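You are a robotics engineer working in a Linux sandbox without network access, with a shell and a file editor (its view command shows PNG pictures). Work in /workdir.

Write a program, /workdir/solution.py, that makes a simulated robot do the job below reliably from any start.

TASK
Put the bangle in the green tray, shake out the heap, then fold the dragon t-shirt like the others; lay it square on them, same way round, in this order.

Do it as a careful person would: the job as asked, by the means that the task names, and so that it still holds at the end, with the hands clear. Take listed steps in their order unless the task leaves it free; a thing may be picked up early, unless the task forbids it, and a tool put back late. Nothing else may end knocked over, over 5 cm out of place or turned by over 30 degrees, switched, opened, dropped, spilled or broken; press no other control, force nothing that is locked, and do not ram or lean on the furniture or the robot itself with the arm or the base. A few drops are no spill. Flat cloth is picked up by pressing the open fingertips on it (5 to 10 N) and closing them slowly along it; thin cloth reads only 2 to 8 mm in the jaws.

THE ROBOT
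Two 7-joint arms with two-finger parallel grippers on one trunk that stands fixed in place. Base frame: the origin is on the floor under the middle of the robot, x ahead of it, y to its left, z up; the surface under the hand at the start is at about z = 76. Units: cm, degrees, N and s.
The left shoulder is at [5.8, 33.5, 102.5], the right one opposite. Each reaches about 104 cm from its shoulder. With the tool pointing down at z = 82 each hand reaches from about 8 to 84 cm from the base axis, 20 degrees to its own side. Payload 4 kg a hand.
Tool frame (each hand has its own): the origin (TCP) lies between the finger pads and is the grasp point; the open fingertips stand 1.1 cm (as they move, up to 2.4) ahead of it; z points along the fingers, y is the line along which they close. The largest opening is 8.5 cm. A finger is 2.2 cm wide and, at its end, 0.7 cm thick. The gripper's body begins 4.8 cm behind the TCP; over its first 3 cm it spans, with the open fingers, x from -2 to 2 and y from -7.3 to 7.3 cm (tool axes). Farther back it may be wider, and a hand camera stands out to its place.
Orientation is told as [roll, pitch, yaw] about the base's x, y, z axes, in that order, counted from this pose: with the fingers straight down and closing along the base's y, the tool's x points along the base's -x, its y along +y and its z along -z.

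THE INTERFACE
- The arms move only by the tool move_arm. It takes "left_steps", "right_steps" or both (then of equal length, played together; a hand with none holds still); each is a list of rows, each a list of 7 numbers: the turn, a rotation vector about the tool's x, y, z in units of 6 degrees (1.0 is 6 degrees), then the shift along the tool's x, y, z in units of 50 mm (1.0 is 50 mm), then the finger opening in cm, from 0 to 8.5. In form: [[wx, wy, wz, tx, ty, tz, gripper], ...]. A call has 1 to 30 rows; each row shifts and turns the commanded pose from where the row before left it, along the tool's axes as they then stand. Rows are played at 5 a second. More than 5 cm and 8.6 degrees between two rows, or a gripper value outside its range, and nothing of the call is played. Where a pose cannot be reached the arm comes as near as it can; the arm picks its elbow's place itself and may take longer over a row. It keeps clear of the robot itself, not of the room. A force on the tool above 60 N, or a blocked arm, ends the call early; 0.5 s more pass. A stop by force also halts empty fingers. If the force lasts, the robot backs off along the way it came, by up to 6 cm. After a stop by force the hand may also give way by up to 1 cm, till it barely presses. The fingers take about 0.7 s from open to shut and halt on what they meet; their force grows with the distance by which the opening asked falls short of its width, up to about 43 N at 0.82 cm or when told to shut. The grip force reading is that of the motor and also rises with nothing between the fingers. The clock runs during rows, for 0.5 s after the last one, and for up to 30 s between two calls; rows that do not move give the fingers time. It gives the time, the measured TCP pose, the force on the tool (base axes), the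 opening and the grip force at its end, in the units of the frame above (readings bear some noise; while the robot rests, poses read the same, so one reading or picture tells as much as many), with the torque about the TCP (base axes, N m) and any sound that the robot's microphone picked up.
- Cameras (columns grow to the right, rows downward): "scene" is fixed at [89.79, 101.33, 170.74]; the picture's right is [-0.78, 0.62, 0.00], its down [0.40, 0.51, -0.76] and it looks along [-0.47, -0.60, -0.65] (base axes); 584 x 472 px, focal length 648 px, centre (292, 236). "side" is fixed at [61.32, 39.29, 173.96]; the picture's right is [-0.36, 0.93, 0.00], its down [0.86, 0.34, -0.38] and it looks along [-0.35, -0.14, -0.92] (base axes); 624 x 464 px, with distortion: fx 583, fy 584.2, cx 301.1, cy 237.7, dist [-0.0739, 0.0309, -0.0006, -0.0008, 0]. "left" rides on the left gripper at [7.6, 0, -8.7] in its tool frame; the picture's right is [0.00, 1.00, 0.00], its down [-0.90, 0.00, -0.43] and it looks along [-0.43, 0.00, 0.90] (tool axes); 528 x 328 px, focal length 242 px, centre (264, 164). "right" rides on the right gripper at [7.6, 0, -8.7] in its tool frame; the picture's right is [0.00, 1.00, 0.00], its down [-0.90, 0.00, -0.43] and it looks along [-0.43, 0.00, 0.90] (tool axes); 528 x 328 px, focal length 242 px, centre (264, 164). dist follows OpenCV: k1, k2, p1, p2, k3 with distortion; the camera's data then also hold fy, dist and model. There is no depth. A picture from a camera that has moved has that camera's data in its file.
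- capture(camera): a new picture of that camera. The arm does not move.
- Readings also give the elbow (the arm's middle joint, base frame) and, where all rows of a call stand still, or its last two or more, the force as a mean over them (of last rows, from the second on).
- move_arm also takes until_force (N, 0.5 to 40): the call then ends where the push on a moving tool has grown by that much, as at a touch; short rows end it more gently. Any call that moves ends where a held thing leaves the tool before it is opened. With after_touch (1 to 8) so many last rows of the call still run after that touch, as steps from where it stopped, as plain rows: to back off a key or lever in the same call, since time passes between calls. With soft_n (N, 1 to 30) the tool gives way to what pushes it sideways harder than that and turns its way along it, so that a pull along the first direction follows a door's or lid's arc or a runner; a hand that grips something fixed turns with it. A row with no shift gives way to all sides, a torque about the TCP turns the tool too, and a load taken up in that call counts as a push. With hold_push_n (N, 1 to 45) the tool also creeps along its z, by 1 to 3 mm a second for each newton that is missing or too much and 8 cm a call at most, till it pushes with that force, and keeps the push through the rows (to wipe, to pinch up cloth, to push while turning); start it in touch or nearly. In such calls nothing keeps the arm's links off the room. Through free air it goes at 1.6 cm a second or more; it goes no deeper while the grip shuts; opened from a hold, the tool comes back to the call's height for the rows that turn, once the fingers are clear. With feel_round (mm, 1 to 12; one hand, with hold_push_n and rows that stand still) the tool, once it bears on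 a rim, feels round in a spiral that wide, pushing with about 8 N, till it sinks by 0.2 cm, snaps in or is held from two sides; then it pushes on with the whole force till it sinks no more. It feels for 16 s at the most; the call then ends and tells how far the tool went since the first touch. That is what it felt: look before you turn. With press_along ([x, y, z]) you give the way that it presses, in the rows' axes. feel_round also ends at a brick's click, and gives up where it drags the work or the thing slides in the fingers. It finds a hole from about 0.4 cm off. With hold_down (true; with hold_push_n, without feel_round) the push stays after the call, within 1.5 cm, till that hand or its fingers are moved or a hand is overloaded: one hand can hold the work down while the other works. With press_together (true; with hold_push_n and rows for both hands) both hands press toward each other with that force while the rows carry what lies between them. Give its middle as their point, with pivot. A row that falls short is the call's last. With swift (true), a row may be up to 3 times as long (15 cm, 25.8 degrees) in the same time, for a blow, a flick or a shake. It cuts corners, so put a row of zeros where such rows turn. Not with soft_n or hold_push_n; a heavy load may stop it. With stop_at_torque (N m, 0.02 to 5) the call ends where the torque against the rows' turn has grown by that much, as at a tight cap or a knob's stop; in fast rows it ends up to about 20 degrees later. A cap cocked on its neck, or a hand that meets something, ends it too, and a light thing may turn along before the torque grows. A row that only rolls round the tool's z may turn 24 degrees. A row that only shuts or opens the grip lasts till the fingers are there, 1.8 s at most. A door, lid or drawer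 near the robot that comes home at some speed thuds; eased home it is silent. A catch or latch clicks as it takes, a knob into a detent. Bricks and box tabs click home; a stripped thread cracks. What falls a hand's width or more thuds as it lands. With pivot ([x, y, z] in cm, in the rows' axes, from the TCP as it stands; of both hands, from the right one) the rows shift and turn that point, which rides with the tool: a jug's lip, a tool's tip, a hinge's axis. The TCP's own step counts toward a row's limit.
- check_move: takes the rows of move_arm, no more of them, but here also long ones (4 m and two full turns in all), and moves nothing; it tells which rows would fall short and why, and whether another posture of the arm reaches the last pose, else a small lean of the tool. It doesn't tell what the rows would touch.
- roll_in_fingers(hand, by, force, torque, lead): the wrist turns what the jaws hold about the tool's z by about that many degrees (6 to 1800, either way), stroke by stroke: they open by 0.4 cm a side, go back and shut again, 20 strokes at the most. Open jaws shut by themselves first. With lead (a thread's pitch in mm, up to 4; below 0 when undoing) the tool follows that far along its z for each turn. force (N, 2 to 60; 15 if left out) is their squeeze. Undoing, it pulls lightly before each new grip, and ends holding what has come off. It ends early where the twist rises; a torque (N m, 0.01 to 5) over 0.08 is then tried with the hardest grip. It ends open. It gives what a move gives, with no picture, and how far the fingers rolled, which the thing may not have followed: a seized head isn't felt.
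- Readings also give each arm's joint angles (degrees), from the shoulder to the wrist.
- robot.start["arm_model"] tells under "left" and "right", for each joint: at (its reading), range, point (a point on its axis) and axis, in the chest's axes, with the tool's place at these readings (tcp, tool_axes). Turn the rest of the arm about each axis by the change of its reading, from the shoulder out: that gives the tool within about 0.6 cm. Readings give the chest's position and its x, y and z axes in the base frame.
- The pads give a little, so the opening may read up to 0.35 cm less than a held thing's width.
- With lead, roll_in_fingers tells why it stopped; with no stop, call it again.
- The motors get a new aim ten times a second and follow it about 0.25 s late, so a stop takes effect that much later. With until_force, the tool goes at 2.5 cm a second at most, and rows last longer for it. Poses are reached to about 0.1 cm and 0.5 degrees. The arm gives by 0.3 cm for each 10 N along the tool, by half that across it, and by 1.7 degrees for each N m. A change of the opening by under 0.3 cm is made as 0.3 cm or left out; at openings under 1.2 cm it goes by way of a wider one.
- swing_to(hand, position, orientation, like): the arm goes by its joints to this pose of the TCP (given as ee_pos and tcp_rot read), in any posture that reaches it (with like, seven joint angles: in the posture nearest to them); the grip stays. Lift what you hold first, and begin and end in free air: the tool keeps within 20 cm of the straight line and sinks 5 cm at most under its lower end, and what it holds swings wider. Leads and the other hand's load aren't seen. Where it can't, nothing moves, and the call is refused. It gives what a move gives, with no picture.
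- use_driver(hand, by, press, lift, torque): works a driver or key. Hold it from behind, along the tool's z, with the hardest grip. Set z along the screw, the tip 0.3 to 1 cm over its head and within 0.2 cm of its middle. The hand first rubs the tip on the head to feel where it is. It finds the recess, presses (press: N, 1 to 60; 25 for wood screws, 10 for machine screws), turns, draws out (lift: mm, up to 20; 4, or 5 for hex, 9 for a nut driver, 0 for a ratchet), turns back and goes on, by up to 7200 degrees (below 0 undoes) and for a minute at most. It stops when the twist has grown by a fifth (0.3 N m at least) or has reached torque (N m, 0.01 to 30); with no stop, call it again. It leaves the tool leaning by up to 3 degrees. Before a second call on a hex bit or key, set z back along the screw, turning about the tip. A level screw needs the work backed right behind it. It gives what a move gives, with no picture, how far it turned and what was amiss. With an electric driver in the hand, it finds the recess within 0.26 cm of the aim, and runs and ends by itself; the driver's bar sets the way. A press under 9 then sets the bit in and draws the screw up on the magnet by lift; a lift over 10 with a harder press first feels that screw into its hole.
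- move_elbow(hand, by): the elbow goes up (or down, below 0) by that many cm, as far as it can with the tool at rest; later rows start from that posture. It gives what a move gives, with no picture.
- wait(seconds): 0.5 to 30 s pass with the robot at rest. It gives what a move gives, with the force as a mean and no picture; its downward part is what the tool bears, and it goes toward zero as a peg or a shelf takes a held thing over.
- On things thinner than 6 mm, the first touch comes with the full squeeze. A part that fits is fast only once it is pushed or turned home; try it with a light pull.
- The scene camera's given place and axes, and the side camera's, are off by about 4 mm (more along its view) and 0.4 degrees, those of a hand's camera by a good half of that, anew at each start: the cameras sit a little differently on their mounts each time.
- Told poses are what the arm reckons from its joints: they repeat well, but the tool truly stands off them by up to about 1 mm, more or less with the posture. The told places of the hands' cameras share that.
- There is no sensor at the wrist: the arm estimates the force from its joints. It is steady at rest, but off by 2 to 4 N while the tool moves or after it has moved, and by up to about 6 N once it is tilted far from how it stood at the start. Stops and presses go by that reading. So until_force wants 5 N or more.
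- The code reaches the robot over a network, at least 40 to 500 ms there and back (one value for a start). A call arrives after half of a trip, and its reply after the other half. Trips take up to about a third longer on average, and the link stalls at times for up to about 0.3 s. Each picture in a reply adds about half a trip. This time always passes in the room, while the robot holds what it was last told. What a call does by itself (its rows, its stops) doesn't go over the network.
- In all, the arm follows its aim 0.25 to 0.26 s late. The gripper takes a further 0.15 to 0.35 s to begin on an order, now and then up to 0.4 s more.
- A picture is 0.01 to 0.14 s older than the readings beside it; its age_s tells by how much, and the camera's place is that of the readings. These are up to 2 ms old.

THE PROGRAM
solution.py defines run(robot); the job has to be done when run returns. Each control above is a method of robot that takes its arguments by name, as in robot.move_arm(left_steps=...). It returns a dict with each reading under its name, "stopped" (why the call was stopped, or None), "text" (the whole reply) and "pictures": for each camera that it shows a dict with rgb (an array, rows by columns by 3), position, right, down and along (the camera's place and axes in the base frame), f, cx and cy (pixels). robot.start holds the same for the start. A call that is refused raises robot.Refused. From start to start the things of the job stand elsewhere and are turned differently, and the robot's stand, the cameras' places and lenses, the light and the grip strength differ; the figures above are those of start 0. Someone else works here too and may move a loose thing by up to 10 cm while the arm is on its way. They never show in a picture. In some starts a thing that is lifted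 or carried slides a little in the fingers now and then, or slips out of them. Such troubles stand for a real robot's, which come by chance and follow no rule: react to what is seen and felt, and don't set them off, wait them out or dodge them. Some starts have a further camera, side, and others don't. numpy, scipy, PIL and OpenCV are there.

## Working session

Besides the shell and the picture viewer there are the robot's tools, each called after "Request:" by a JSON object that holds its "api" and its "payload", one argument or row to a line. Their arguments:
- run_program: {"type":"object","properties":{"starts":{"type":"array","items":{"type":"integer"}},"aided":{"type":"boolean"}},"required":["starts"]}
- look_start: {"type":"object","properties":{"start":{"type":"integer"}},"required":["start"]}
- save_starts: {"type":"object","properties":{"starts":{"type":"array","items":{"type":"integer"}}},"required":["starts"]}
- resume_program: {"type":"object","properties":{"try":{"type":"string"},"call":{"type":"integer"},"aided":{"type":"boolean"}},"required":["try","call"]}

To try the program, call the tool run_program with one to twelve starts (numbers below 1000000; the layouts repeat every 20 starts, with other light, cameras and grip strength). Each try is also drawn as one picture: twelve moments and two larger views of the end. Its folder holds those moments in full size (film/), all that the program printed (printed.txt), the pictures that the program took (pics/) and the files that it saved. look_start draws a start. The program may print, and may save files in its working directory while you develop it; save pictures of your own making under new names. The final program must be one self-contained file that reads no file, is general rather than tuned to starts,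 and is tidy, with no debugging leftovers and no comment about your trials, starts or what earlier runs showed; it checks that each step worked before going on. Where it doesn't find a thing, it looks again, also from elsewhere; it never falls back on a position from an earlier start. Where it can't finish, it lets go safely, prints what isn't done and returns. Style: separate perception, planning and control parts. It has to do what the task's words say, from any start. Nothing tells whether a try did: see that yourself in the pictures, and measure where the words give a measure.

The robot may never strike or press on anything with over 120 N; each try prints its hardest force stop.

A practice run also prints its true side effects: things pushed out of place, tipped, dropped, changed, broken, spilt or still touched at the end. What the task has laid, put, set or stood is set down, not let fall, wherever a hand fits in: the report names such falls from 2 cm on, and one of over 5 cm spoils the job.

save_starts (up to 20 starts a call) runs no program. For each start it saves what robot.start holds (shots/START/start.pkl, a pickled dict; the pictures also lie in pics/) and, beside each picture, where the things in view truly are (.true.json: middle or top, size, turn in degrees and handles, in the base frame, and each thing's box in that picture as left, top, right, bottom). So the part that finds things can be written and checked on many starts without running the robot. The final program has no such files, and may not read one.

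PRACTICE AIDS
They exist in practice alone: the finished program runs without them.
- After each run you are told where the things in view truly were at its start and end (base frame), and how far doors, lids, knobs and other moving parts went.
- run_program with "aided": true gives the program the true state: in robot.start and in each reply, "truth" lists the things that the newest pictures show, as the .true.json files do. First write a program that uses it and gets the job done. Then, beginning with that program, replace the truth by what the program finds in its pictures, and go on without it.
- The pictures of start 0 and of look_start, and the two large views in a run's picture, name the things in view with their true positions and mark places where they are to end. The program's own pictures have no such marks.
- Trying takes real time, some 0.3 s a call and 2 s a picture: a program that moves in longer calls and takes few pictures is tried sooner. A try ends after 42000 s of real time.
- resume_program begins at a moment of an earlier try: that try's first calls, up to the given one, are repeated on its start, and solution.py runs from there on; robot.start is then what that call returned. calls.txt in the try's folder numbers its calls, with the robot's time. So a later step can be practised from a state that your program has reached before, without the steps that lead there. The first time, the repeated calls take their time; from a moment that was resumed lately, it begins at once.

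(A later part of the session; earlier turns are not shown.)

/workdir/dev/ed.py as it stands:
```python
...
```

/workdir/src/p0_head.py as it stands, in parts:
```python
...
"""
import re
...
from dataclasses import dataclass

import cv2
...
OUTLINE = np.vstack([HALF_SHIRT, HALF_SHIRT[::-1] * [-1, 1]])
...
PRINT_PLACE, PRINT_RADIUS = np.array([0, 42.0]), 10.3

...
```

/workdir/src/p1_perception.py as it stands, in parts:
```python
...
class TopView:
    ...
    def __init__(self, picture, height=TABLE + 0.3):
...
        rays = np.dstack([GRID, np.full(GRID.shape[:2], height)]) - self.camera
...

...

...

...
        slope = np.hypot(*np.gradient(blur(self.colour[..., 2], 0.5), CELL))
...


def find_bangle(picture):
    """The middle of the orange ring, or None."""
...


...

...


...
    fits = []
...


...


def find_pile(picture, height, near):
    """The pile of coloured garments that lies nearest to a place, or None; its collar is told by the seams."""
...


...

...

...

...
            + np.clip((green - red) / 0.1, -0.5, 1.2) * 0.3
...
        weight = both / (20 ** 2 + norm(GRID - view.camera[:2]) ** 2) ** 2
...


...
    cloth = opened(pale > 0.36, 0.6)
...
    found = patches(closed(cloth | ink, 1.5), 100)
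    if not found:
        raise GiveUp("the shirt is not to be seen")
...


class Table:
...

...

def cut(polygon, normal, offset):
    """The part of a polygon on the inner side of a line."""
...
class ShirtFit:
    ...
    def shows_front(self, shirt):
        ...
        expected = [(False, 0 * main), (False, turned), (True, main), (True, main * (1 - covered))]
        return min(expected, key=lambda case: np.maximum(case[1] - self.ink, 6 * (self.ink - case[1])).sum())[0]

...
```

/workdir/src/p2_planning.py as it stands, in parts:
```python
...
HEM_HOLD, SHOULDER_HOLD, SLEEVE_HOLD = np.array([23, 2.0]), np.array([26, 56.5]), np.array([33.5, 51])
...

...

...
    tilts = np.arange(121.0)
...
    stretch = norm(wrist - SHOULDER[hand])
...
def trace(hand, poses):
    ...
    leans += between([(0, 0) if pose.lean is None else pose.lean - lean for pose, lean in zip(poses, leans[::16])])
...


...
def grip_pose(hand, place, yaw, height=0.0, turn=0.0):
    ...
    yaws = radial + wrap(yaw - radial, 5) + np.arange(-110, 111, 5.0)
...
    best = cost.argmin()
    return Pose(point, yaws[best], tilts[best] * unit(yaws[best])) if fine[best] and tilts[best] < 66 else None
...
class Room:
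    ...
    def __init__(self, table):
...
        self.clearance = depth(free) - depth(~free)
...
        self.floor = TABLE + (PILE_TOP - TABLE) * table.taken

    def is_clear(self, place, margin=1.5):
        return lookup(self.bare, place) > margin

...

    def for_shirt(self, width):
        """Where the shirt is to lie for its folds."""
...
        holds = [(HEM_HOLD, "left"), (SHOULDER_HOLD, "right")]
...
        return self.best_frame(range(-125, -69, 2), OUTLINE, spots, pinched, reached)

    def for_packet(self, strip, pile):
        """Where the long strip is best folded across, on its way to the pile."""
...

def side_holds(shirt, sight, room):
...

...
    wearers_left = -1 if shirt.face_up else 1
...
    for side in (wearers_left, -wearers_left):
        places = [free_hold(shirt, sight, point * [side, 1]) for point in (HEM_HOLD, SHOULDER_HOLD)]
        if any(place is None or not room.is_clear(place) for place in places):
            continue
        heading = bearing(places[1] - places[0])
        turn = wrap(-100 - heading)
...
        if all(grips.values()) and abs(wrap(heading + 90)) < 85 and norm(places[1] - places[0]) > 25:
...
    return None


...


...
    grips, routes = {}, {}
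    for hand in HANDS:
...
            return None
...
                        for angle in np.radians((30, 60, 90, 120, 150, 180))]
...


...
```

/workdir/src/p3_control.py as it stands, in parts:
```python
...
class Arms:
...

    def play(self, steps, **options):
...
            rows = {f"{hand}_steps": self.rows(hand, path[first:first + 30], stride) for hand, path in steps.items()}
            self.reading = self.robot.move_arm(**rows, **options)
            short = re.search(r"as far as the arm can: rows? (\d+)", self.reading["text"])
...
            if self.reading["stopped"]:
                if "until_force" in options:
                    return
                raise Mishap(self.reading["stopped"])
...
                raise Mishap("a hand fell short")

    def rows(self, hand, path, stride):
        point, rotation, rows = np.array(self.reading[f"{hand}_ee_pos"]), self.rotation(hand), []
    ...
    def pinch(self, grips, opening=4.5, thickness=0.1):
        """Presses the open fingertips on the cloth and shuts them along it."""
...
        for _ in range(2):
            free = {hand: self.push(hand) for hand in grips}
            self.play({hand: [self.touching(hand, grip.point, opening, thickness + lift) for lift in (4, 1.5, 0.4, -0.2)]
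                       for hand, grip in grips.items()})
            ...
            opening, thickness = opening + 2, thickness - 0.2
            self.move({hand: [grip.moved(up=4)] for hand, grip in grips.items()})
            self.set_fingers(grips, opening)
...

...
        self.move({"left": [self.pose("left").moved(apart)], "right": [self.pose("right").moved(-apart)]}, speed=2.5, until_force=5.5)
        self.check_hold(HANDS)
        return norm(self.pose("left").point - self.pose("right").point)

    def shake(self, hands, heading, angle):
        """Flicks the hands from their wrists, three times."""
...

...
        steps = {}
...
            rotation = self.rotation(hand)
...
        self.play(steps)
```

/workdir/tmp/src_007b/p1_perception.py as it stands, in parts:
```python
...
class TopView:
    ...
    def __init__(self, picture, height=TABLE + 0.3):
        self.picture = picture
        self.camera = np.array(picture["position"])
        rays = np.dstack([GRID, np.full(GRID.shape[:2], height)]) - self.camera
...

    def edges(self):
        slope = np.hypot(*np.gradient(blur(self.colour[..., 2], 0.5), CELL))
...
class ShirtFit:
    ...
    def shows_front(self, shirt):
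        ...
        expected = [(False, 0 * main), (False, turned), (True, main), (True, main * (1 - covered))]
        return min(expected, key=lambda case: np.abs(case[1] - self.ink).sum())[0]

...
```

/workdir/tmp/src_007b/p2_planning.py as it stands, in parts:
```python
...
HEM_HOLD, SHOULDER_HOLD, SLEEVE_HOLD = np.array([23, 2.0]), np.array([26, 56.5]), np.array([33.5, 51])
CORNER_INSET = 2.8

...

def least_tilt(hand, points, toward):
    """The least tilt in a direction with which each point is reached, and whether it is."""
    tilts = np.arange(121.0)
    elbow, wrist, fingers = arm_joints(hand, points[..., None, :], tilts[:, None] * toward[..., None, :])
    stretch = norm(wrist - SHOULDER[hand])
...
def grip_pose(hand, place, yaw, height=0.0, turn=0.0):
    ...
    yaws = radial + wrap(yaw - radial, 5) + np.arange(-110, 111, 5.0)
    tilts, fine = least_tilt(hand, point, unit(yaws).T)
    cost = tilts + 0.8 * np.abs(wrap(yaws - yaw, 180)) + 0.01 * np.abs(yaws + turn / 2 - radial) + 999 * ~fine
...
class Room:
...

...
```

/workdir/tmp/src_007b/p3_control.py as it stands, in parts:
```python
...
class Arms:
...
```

View /workdir/tmp/m.png

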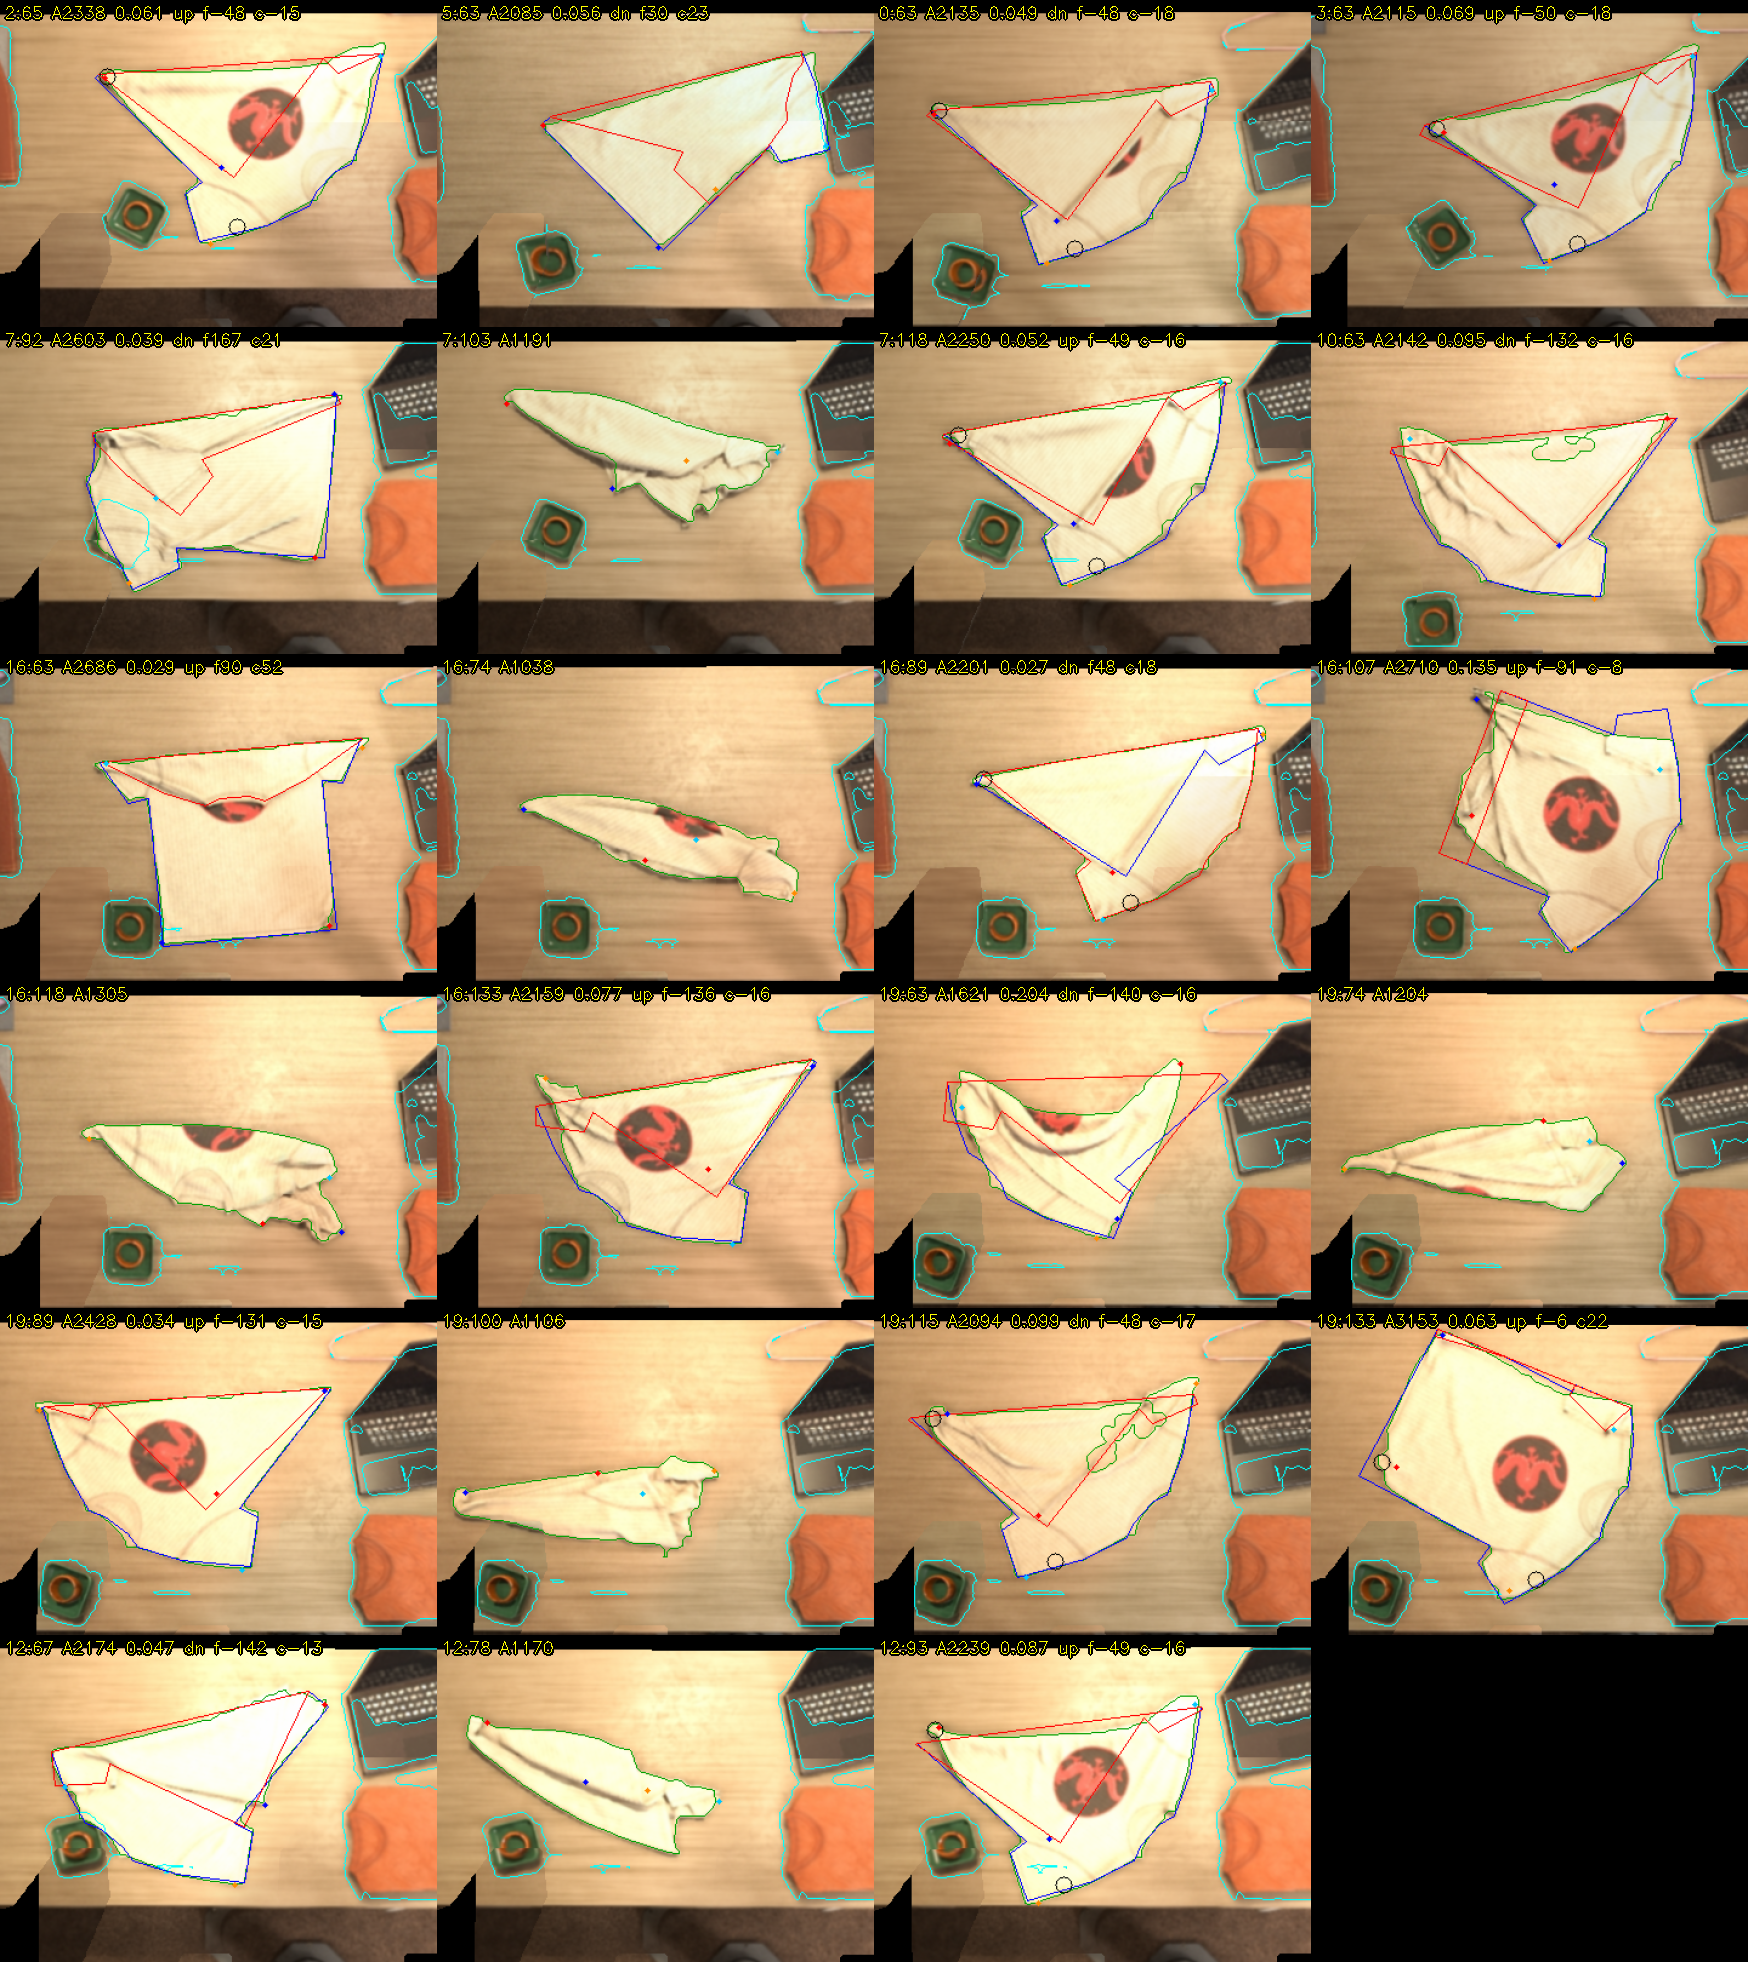

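```bash
cd /workdir; cp -r src tmp/src_007b
python3 - <<'E'
import re
def sub(path, old, new, n=1):
    s=open(path).read(); assert s.count(old)>=1,(path,old[:60]); open(path,'w').write(s.replace(old,new) if n==0 else s.replace(old,new,n))
def between(path, a, b, new):
    s=open(path).read(); i=s.index(a); j=s.index(b,i) if b else len(s); open(path,'w').write(s[:i]+new+s[j:])
open('/workdir/dev/ed.py','w').write('''P0,P1,P2,P3,P4=['/workdir/src/'+n for n in ('p0_head.py','p1_perception.py','p2_planning.py','p3_control.py','p4_job.py')]
def sub(path, old, new, n=1):
    s=open(path).read(); assert s.count(old)>=1,(path,old[:60]); open(path,'w').write(s.replace(old,new) if n==0 else s.replace(old,new,n))
def between(path, a, b, new):
    s=open(path).read(); i=s.index(a); j=s.index(b,i) if b else len(s); open(path,'w').write(s[:i]+new+s[j:])
''')
P0,P1,P2,P3,P4=['/workdir/src/'+n for n in ('p0_head.py','p1_perception.py','p2_planning.py','p3_control.py','p4_job.py')]
sub(P0,'from dataclasses import dataclass\n','import re\nfrom contextlib import suppress\nfrom dataclasses import dataclass\n')

# ---------------- perception
between(P1,'class Table:','def cut(','''class Backdrop:
    """How the table looks from one place without the shirt, which lies within `hidden` in this view."""

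    def __init__(self, view, edge, hidden):
        self.view = view
        on_top = GRID[..., 0] > edge + 1.7
        self.taken = closed(view.things() & on_top, 1) & ~hidden
        self.fixed = grown(self.taken, 1) | (GRID[..., 0] < edge)
        self.wood = view.seen & on_top & ~self.fixed & ~hidden
        self.bare = patched(view.colour, self.wood)

    def votes(self, picture):
        """Weighted votes of a later picture from the same place: seen, pale cloth, dark, and dark red."""
        view = TopView(picture, self.view.height)
        both = view.seen & self.view.seen
        change = view.colour - self.view.colour
        counts, bins = np.histogram(change[both & self.wood][:, 2], 100, (-1, 1))
        gain = np.median(change[both & self.wood & (np.abs(change[..., 2] - bins[counts.argmax()] - 0.01) < 0.04)], 0)
        same = self.fixed & (np.abs(change - gain).max(-1) < 0.25)
        red, green, blue = np.moveaxis(view.colour - gain - self.bare, -1, 0)
        pale = np.clip(blue / 0.4, -0.2, 1.2) * 0.4 + np.clip((blue - red) / 0.2, -0.5, 1.2) * 0.3 \\
            + np.clip((green - red) / 0.1, -0.5, 1.2) * 0.3
        dark = ~same & (green < -0.2)
        weight = both / (20 ** 2 + norm(GRID - view.camera[:2]) ** 2) ** 2
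        return weight * np.array([both, pale * (~same & (green > -0.5)), dark, dark & (red - green > 0.2)])


def find_shirt(backdrops, pictures, without_ink):
    """Masks of the shirt and of its print; the print is not looked for in `without_ink`."""
    votes = sum(backdrop.votes(picture) for backdrop, picture in zip(backdrops, pictures))
    pale, dark, red = votes[1:] / (votes[0] + 1e-12)
    cloth = opened(pale > 0.36, 0.6)
    ink = (dark > 0.5) & grown(opened((red > 0.5) & ~without_ink, 0.3), 4) & grown(cloth, PRINT_RADIUS + 1) & ~without_ink
    found = patches(closed(cloth | ink, 1.5), 100)
    if not found:
        raise GiveUp("the shirt is not to be seen")
    return Sight(found[0], ink & found[0], votes[0] > 0)


class Table:
    """What is where on the table at the start."""

    def __init__(self, pictures):
        views = [TopView(picture) for picture in pictures]
        self.edge = self.near_edge(views)
        self.top = (GRID[..., 0] > self.edge) & closed(np.any([view.seen for view in views], 0), 3)
        self.heap = self.find_heap(views)
        self.backdrops = [Backdrop(view, self.edge, grown(self.heap, 5)) for view in views]
        self.taken = opened(np.any([backdrop.taken for backdrop in self.backdrops], 0), 1.2)
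        for patch in patches(opened(np.any([view.dark() for view in views], 0) & self.taken, 0.7), 100):
            self.taken |= filled(hull(patch))

    @staticmethod
    def near_edge(views):
        light = np.ma.concatenate([np.ma.array(np.diff(blur(view.light, 0.4), axis=0), mask=~view.seen[:-1])
                                   for view in views], 1)
        step = np.ma.median(light, 1).filled(0)[:int(40 / CELL)]
        return ORIGIN[0] + CELL * (np.flatnonzero(step > 0.6 * step.max())[-1] - 0.5)

    def find_heap(self, views):
        things = np.any([view.things() for view in views], 0) & (GRID[..., 0] > self.edge + 1.7)
        coloured = np.any([view.coloured() for view in views], 0)
        bright = np.any([view.seen & (view.light > np.median(view.light[view.seen])) for view in views], 0)
        rumpled = closed(things & ~grown(opened(closed(coloured, 0.5), 3), 3), 2)
        found = [patch for patch in patches(opened(rumpled, 3), 200) if bright[patch].mean() > 0.35]
        if not found:
            raise GiveUp("no heap is to be seen")
        return filled(hull(min(found, key=lambda patch: norm(GRID[patch].mean(0)))))

    def shirt(self, pictures):
        """The shirt, from pictures taken where the first ones were."""
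        return find_shirt(self.backdrops, pictures, grown(self.taken, 1) | ~self.top)


''')
sub(P1,'        self.picture = picture\n        self.camera = np.array(picture["position"])','        self.height, self.camera = height, np.array(picture["position"])')
between(P1,'    def edges(self):','def find_bangle','''    def dark(self):
        return self.seen & (self.light < np.median(self.light[self.seen]) - 0.75)

    def coloured(self):
        return self.seen & (np.abs(self.redness) > 0.25)

    def things(self):
        slope = np.hypot(*np.gradient(blur(self.colour[..., 2], 0.5), CELL))
        return (slope > 0.13) & grown(self.seen, -0.7) | self.dark() | self.coloured()


''')
sub(P1,'def find_pile(','''def skyline(mask, origin, heading):
    """For each cm to the left of a line, how far ahead along it a mask reaches."""
    offsets = GRID[mask] - origin
    lefts = np.round(offsets @ unit(heading + 90)).astype(int)
    steps = np.unique(lefts)
    return steps, ndimage.maximum(offsets @ unit(heading), lefts - steps[0], steps - steps[0]) + CELL / 2


def find_neck(mask, origin, heading):
    """The middle of the neck, near a line along the shirt, and by how much the outline there is off."""
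    lefts, reach = (values[2:-2] for values in skyline(mask, origin, heading))
    fits = []
    for middle in np.arange(-6, 6.1, 0.25):
        near = np.abs(lefts - middle) < 18
        rest = reach[near] - np.interp(np.abs(lefts[near] - middle), *HALF_SHIRT[:2:-1].T)
        fits.append((np.abs(rest - np.median(rest)).mean(), middle, np.median(rest) + SHIRT_LENGTH))
    error, left, ahead = min(fits)
    return origin + left * unit(heading + 90) + ahead * unit(heading), error


def straight_edge(mask, origin, outward, half):
    """The ends, right one first, of the mask's edge that lies ahead of a point, and how far it bulges at most."""
    lefts, reach = skyline(mask, origin, outward)
    near = np.abs(lefts) <= half
    line = np.polyfit(lefts[near], reach[near], 1)
    ends = [origin + left * unit(outward + 90) + np.polyval(line, left) * unit(outward) for left in (-half, half)]
    return np.array(ends), np.abs(reach - np.polyval(line, lefts))[near].max()


def find_pile(''')
sub(P0,'PRINT_PLACE,','SHIRT_LENGTH = HALF_SHIRT[:, 1].max()\nPRINT_PLACE,')
sub(P1,"key=lambda case: np.abs(case[1] - self.ink).sum())[0]","key=lambda case: np.maximum(case[1] - self.ink, 6 * (self.ink - case[1])).sum())[0]")

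# ---------------- planning
sub(P2,'''def least_tilt(hand, points, toward):
    """The least tilt in a direction with which each point is reached, and whether it is."""
    tilts = np.arange(121.0)
    elbow, wrist, fingers = arm_joints(hand, points[..., None, :], tilts[:, None] * toward[..., None, :])''','''def least_tilt(hand, points, toward, leans=np.zeros(2)):
    """The least further tilt in a direction with which each point is reached, and whether it is."""
    tilts = np.arange(121.0)
    elbow, wrist, fingers = arm_joints(hand, points[..., None, :], leans[..., None, :] + tilts[:, None] * toward[..., None, :])''')
sub(P2,"    return points, yaws, leans\n","    return points, yaws, leans + away * least_tilt(hand, points, away, leans)[0][:, None]\n")
between(P2,"    tilts, fine = least_tilt(hand, point, unit(yaws).T)","    best = cost.argmin()",'''    tilts, fine = least_tilt(hand, point + [[[0, 0, 0]], [[0, 0, 4]]], unit(yaws).T)
    tilts, fine = tilts.max(0), fine.all(0)
    cost = tilts + 0.8 * np.abs(wrap(yaws - yaw, 180)) + 0.01 * np.abs(yaws + turn / 2 - radial) + 999 * ~fine \\
        + 3 * np.maximum(np.abs(yaws + turn - radial) - 125, 0)
''')
between(P2,"        top = (GRID[..., 0] > table.edge)","        self.floor",'''        maybe_tall = table.taken & (GRID[..., 0] > table.edge + 52)
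        free = table.top & ~table.taken & ~grown(opened(maybe_tall, 5), 5)
        self.clearance = depth(free) - depth(~free)
        self.bare = depth(table.top & ~table.taken)
        self.hindrance = np.maximum(blur(grown(table.taken, 2), 2), 0.3 * ~table.top)[::3, ::3].astype(np.float32)
''')
sub(P2,"lookup(self.clearance, place) > margin","lookup(self.bare, place) > margin")
between(P2,"    def for_shirt(","    def for_packet",'''    def for_shirt(self, width):
        """Where the shirt is to lie for its folds."""
        near, collar = np.array([-1, 1]), np.array([width / 2, SHIRT_LENGTH]) - COLLAR_INSET
        holds = [(HEM_HOLD, "left"), (SHOULDER_HOLD, "right")]
        spots = [(HEM_HOLD * near, 5, 3), (SLEEVE_HOLD * near, 3, 0.4), (SHOULDER_HOLD * near, 4, 3),
                 (collar, 4, 3), (collar * near, 4, 3), (SHOULDER_HOLD, 6, 4), (HEM_HOLD, 4, 3)]
        pinched = holds + [(collar * near, "left"), (collar, "right")]
        reached = [(hold - [65, 0], hand, 64) for hold, hand in holds]
        return self.best_frame(range(-125, -69, 2), OUTLINE, spots, pinched, reached)

''')
sub(P2,"CORNER_INSET = 2.8","CORNER_INSET, COLLAR_INSET = 2.8, np.array([2.0, 3.8])\nFOLD_TAKES, TAPER = 2.0, 1.0")
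between(P2,"def side_holds(",None,'''def side_holds(shirt, sight, room):
    """Grips on the hem corner and the shoulder of one side, and how far the left hand is to untwist its corner; or None.

    The side by which the shirt comes to lie face down is preferred."""
    wearers_left = -1 if shirt.face_up else 1
    twist = 45 if area(sight.ink) > 0.8 * np.pi * PRINT_RADIUS ** 2 or lies_open(shirt) else 150 if sight.ink.any() else 120
    for side in (wearers_left, -wearers_left):
        places = [free_hold(shirt, sight, point * [side, 1]) for point in (HEM_HOLD, SHOULDER_HOLD)]
        if any(place is None or not room.is_clear(place) for place in places):
            continue
        heading = bearing(places[1] - places[0])
        turn = wrap(-100 - heading)
        grips = {hand: grip_pose(hand, place, heading, turn=turn + more) for hand, place, more in zip(HANDS, places, (twist, 0))}
        if all(grips.values()) and abs(wrap(heading + 90)) < 85 and norm(places[1] - places[0]) > 25:
            return grips, twist
    return None


def lies_open(shirt):
    """Whether no more than a sleeve or an edge is turned over."""
    return shirt.beyond([(u, v) for u in (-19, 19) for v in (3, 60)]).max() < 0


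def side_fold(shirt, sight, room, side, crease):
    """Grips and routes that turn one side of the shirt in, over a line from hem to collar; or None."""
    heading = bearing(crease[1] - crease[0])
    inward = unit(heading - 90 * side)
    choices = {"left": np.linspace(HEM_HOLD, HEM_HOLD + [0, 15], 6), "right": np.linspace(UPPER_HOLD[side], (21, 60), 6)}
    grips, routes = {}, {}
    for hand in HANDS:
        places = filter(room.is_clear, (sight.inside(shirt.place(point * [side, 1])) for point in choices[hand]))
        grips[hand] = next(filter(None, (grip_pose(hand, place, heading) for place in places)), None)
        if grips[hand] is None:
            return None
        radius = (crease[0] - grips[hand].point[:2]) @ inward - FOLD_TAKES
        routes[hand] = [grips[hand].moved(inward * radius * (1 - np.cos(angle)), 1.3 + 0.6 * radius * np.sin(angle))
                        for angle in np.radians((30, 60, 90, 120, 150, 180))]
    return grips, routes, inward


def far_crease(shirt, sight, width):
    """Where the first crease belongs: half a width from the neck, and a little nearer to the middle at the hem."""
    neck, _ = find_neck(sight.cloth, shirt.hem, shirt.heading)
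    return np.array([shirt.place((width / 2 - TAPER, 0)), neck + width / 2 * unit(shirt.heading + 90)])


def near_crease(shirt, sight, width):
    """Where the second crease belongs, by where the first one came to lie; None if that is too far off."""
    across = unit(shirt.heading + 90)
    (upper, lower), bulge = straight_edge(sight.cloth, shirt.place((0, 33)), shirt.heading + 90, 27)
    neck, _ = find_neck(sight.cloth, shirt.hem, shirt.heading)
    half = (upper - neck) @ across
    if bulge > 3 or abs(half - width / 2) > 4 or abs((upper - lower) @ across - TAPER) > 7:
        return None
    width = np.clip(2 * half, width - 0.8, width + 0.8)
    return np.array([lower - (width - 2 * TAPER) * across, upper - width * across])


def flaws(stack, sight, length, width):
    """By how many cm a folded shirt is off in its size, its edges and the place of its neck."""
    neck, outline = find_neck(sight.cloth, stack.middle, stack.heading)
    sides = [skyline(sight.cloth, stack.middle, stack.heading + turn)[1] for turn in (90, 180, 270)]
    return {"length": stack.length - length, "width": stack.width - width, "collar": outline,
            "neck": (neck - stack.middle) @ unit(stack.heading + 90), "edges": max(side.max() - np.median(side) for side in sides)}
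''')
sub(P2,"FOLD_TAKES, TAPER","UPPER_HOLD = {1: SHOULDER_HOLD, -1: SHOULDER_HOLD}\nFOLD_TAKES, TAPER")

# ---------------- control
between(P3,"    def play(","    def rows(",'''    def play(self, steps, **options):
        """Plays (fingertip point, rotation, opening) steps, one a row, going on after rows that fall a little short."""
        stride, first = 2.97 if options.get("swift") else 0.99, 0
        count = len(next(iter(steps.values())))
        while first < count:
            rows = {f"{hand}_steps": self.rows(hand, path[first:first + 30], stride) for hand, path in steps.items()}
            self.reading = self.robot.move_arm(**rows, **options)
            short = re.search(r"as far as the arm can: rows? (\\d+)", self.reading["text"])
            first = min(count, first + (max(1, int(short[1])) if short else 30))
            self.opening.update({hand: path[first - 1][2] for hand, path in steps.items()})
            if self.reading["stopped"]:
                if "until_force" in options:
                    return
                raise Mishap(self.reading["stopped"])
            if any(norm(self.pose(hand).point - path[first - 1][0]) > 4 for hand, path in steps.items()):
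                raise Mishap("a hand fell short")

''')
sub(P3,'''        self.move({hand: [grip.moved(up=12), grip.moved(up=4)] for hand, grip in grips.items()}, opening, speed=45)
''','''        self.move({hand: [grip.moved(up=14), grip.moved(up=7)] for hand, grip in grips.items()}, opening, speed=40)
''')
sub(P3,"for lift in (1.5, 0.4, -0.2)]","for lift in (4, 1.5, 0.4, -0.2)]")
sub(P3,"[grip.moved(up=3)]","[grip.moved(up=4)]")
between(P3,"    def stretch(","    def shake(",'''    def stretch(self, most):
        """Moves the hands apart till the cloth between them pulls, or to a greatest span; gives the span."""
        between = self.pose("left").point - self.pose("right").point
        apart = unit(bearing(between)) * max(most - norm(between), 1) / 2
        self.move({"left": [self.pose("left").moved(apart)], "right": [self.pose("right").moved(-apart)]}, speed=2.5, until_force=5.5)
        self.check_hold(HANDS)
        return norm(self.pose("left").point - self.pose("right").point)

''')
between(P3,"    def release(",None,'''    def release(self, hands, strokes=None, opening=3.5):
        """Opens the fingers, strokes each pinched edge down with them and lifts them off."""
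        shares = ((0, 0), (0.25, 0), (0.5, 0), (0.75, 0), (1, 0.3), (1, 2.5), (1, 6)) if strokes else ((0, 0), (0, 2.5), (0, 6))
        steps = {}
        for hand, stroke in zip(hands, strokes or np.zeros((2, 2))):
            rotation = self.rotation(hand)
            tips = self.pose(hand).point + [[*(share * stroke), up] for share, up in shares]
            steps[hand] = [(tip, rotation, opening) for tip in self.above_floor(tips, rotation, opening)]
        self.play(steps)
''')
E
dev/c.sh 007 7 50 53; dev/c.sh 007 5 65 80; grep -h 'stretch' runs/007_start*/log.txt | sed 's/ q\[[^]]*\]//g' | awk '{print $5,$6,$7,$8,$10,$11,$13,$14,$15,$16}' | python3 -c "
import sys,re,numpy as np
for l in sys.stdin:
    p=[np.array(eval(x)) for x in re.findall(r' [lr](\[[^]]*\])',l)]; print(l.split()[0].split('.')[1][:3],round(np.linalg.norm(p[0]-p[1]),1),'stop' in l,end='; ')"
```

```text
51 cap right open_out ([[93.0,63.7,78.4],[85.8,24.8,76.2],[60.3,-3.2,76.1],[75.5,14.3,79.8]],0.35)
  > best_frame Shirt(hem=([88.,28.]),heading=10
52 +3.9 spread.hang_up.pinch 9 l[93.2,60.4,78.9] F[0,0,0] g4.48 r[61.2,-3.5,82.7] F[-1,0,0] g4.52 stopped in row 9 (left hand): the arm was blocked; the commanded pose is now the measured one stops so far: 1 stopped in row 9 (left hand): the arm was blocked; t
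  ! Mishap stopped in row 9 (left hand): the arm was blocked; the commanded pose is now the measured one
53 +6.7 put_down.release 3 l[93.0,60.4,84.7] F[0,-2,-1] g3.49 r[61.2,-3.5,88.7] F[2,-1,0] g3.51  stops so far: 1
65 +6.2 lay_by_side.hang_up.pinch 9 l[45.7,21.6,82.4] F[0,0,1] g4.52 r[79.9,-19.8,82.4] F[1,0,2] g4.52 
66 +1.3 lay_by_side.hang_up.pinch 3 l[45.8,21.8,78.3] F[-2,0,7] g4.6 r[79.8,-19.8,78.6] F[-1,-1,6] g4.56 
67 +7.8 lay_by_side.hang_up.pinch 5 l[46.0,21.6,78.6] F[2,2,14] g0.61 r[80.0,-19.8,78.8] F[0,-3,10] g0.32 
68 +3.7 lay_by_side.hang_up 15 l[39.5,56.3,142.0] F[0,-2,-1] g0.25 r[25.2,11.6,142.6] F[2,0,-3] g0.32 
69 +3.5 lay_by_side.hang_up.stretch 14 l[41.6,62.4,142.0] F[-2,-4,-1] g0.25 r[23.2,5.5,142.5] F[2,3,-2] g0.32 
70 +1.0 lay_by_side.hang_up 1 l[41.0,61.2,143.0] F[-2,-2,-1] g0.25 r[22.7,5.9,143.0] F[2,0,-2] g0.32 
71 +3.0 lay_by_side.hang_up.shake 12 l[41.1,61.1,143.0] F[-2,-2,0] g0.25 r[22.7,5.8,143.0] F[2,0,-2] g0.32 
74 cap right x.lay_by_side.hang_up.shake ([[41.6,62.5,143.0],[40.9,64.4,95.2],[25.3,16.6,82.3],[21.4,11.8,135.3]],0.09)
75 +5.6 lay_by_side 21 l[100.4,43.2,78.7] F[-1,-1,6] g0.25 r[85.3,-12.3,79.6] F[0,1,2] g0.32 
78 cap right x.lay_by_side ([[101.0,44.6,78.6],[60.9,58.2,76.2],[33.3,13.2,76.9],[79.8,-8.1,77.7]],0.91)
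79 +2.6 lay_by_side.release 3 l[100.3,43.3,86.0] F[-2,-1,0] g3.55 r[85.1,-12.2,85.4] F[1,0,-1] g3.51 
80 +3.0 open_out 8 l[57.1,30.1,136.8] F[0,0,-1] g8.51 r[27.8,-3.9,135.8] F[1,0,0] g8.47 
spr 78.4 False; spr 72.4 False; spr 76.0 False; spr 74.5 False; lay 59.9 False; spr 75.5 False; spr 81.5 False; lay 57.0 False; spr 77.9 False; spr 61.5 True; spr 79.1 False; spr 75.5 False; lay 56.2 False; lay 58.1 False; spr 77.3 False; lay 59.2 False; lay 58.0 False; lay 58.4 False; lay 58.6 False; spr 76.0 False; lay 54.8 False; lay 56.7 False; lay 57.3 True; lay 58.5 True; lay 52.8 False; spr 74.6 False; lay 59.8 False; lay 59.2 False; lay 58.4 False; lay 58.4 False; lay 59.2 False; spr 68.9 True; spr 76.3 True; 
```

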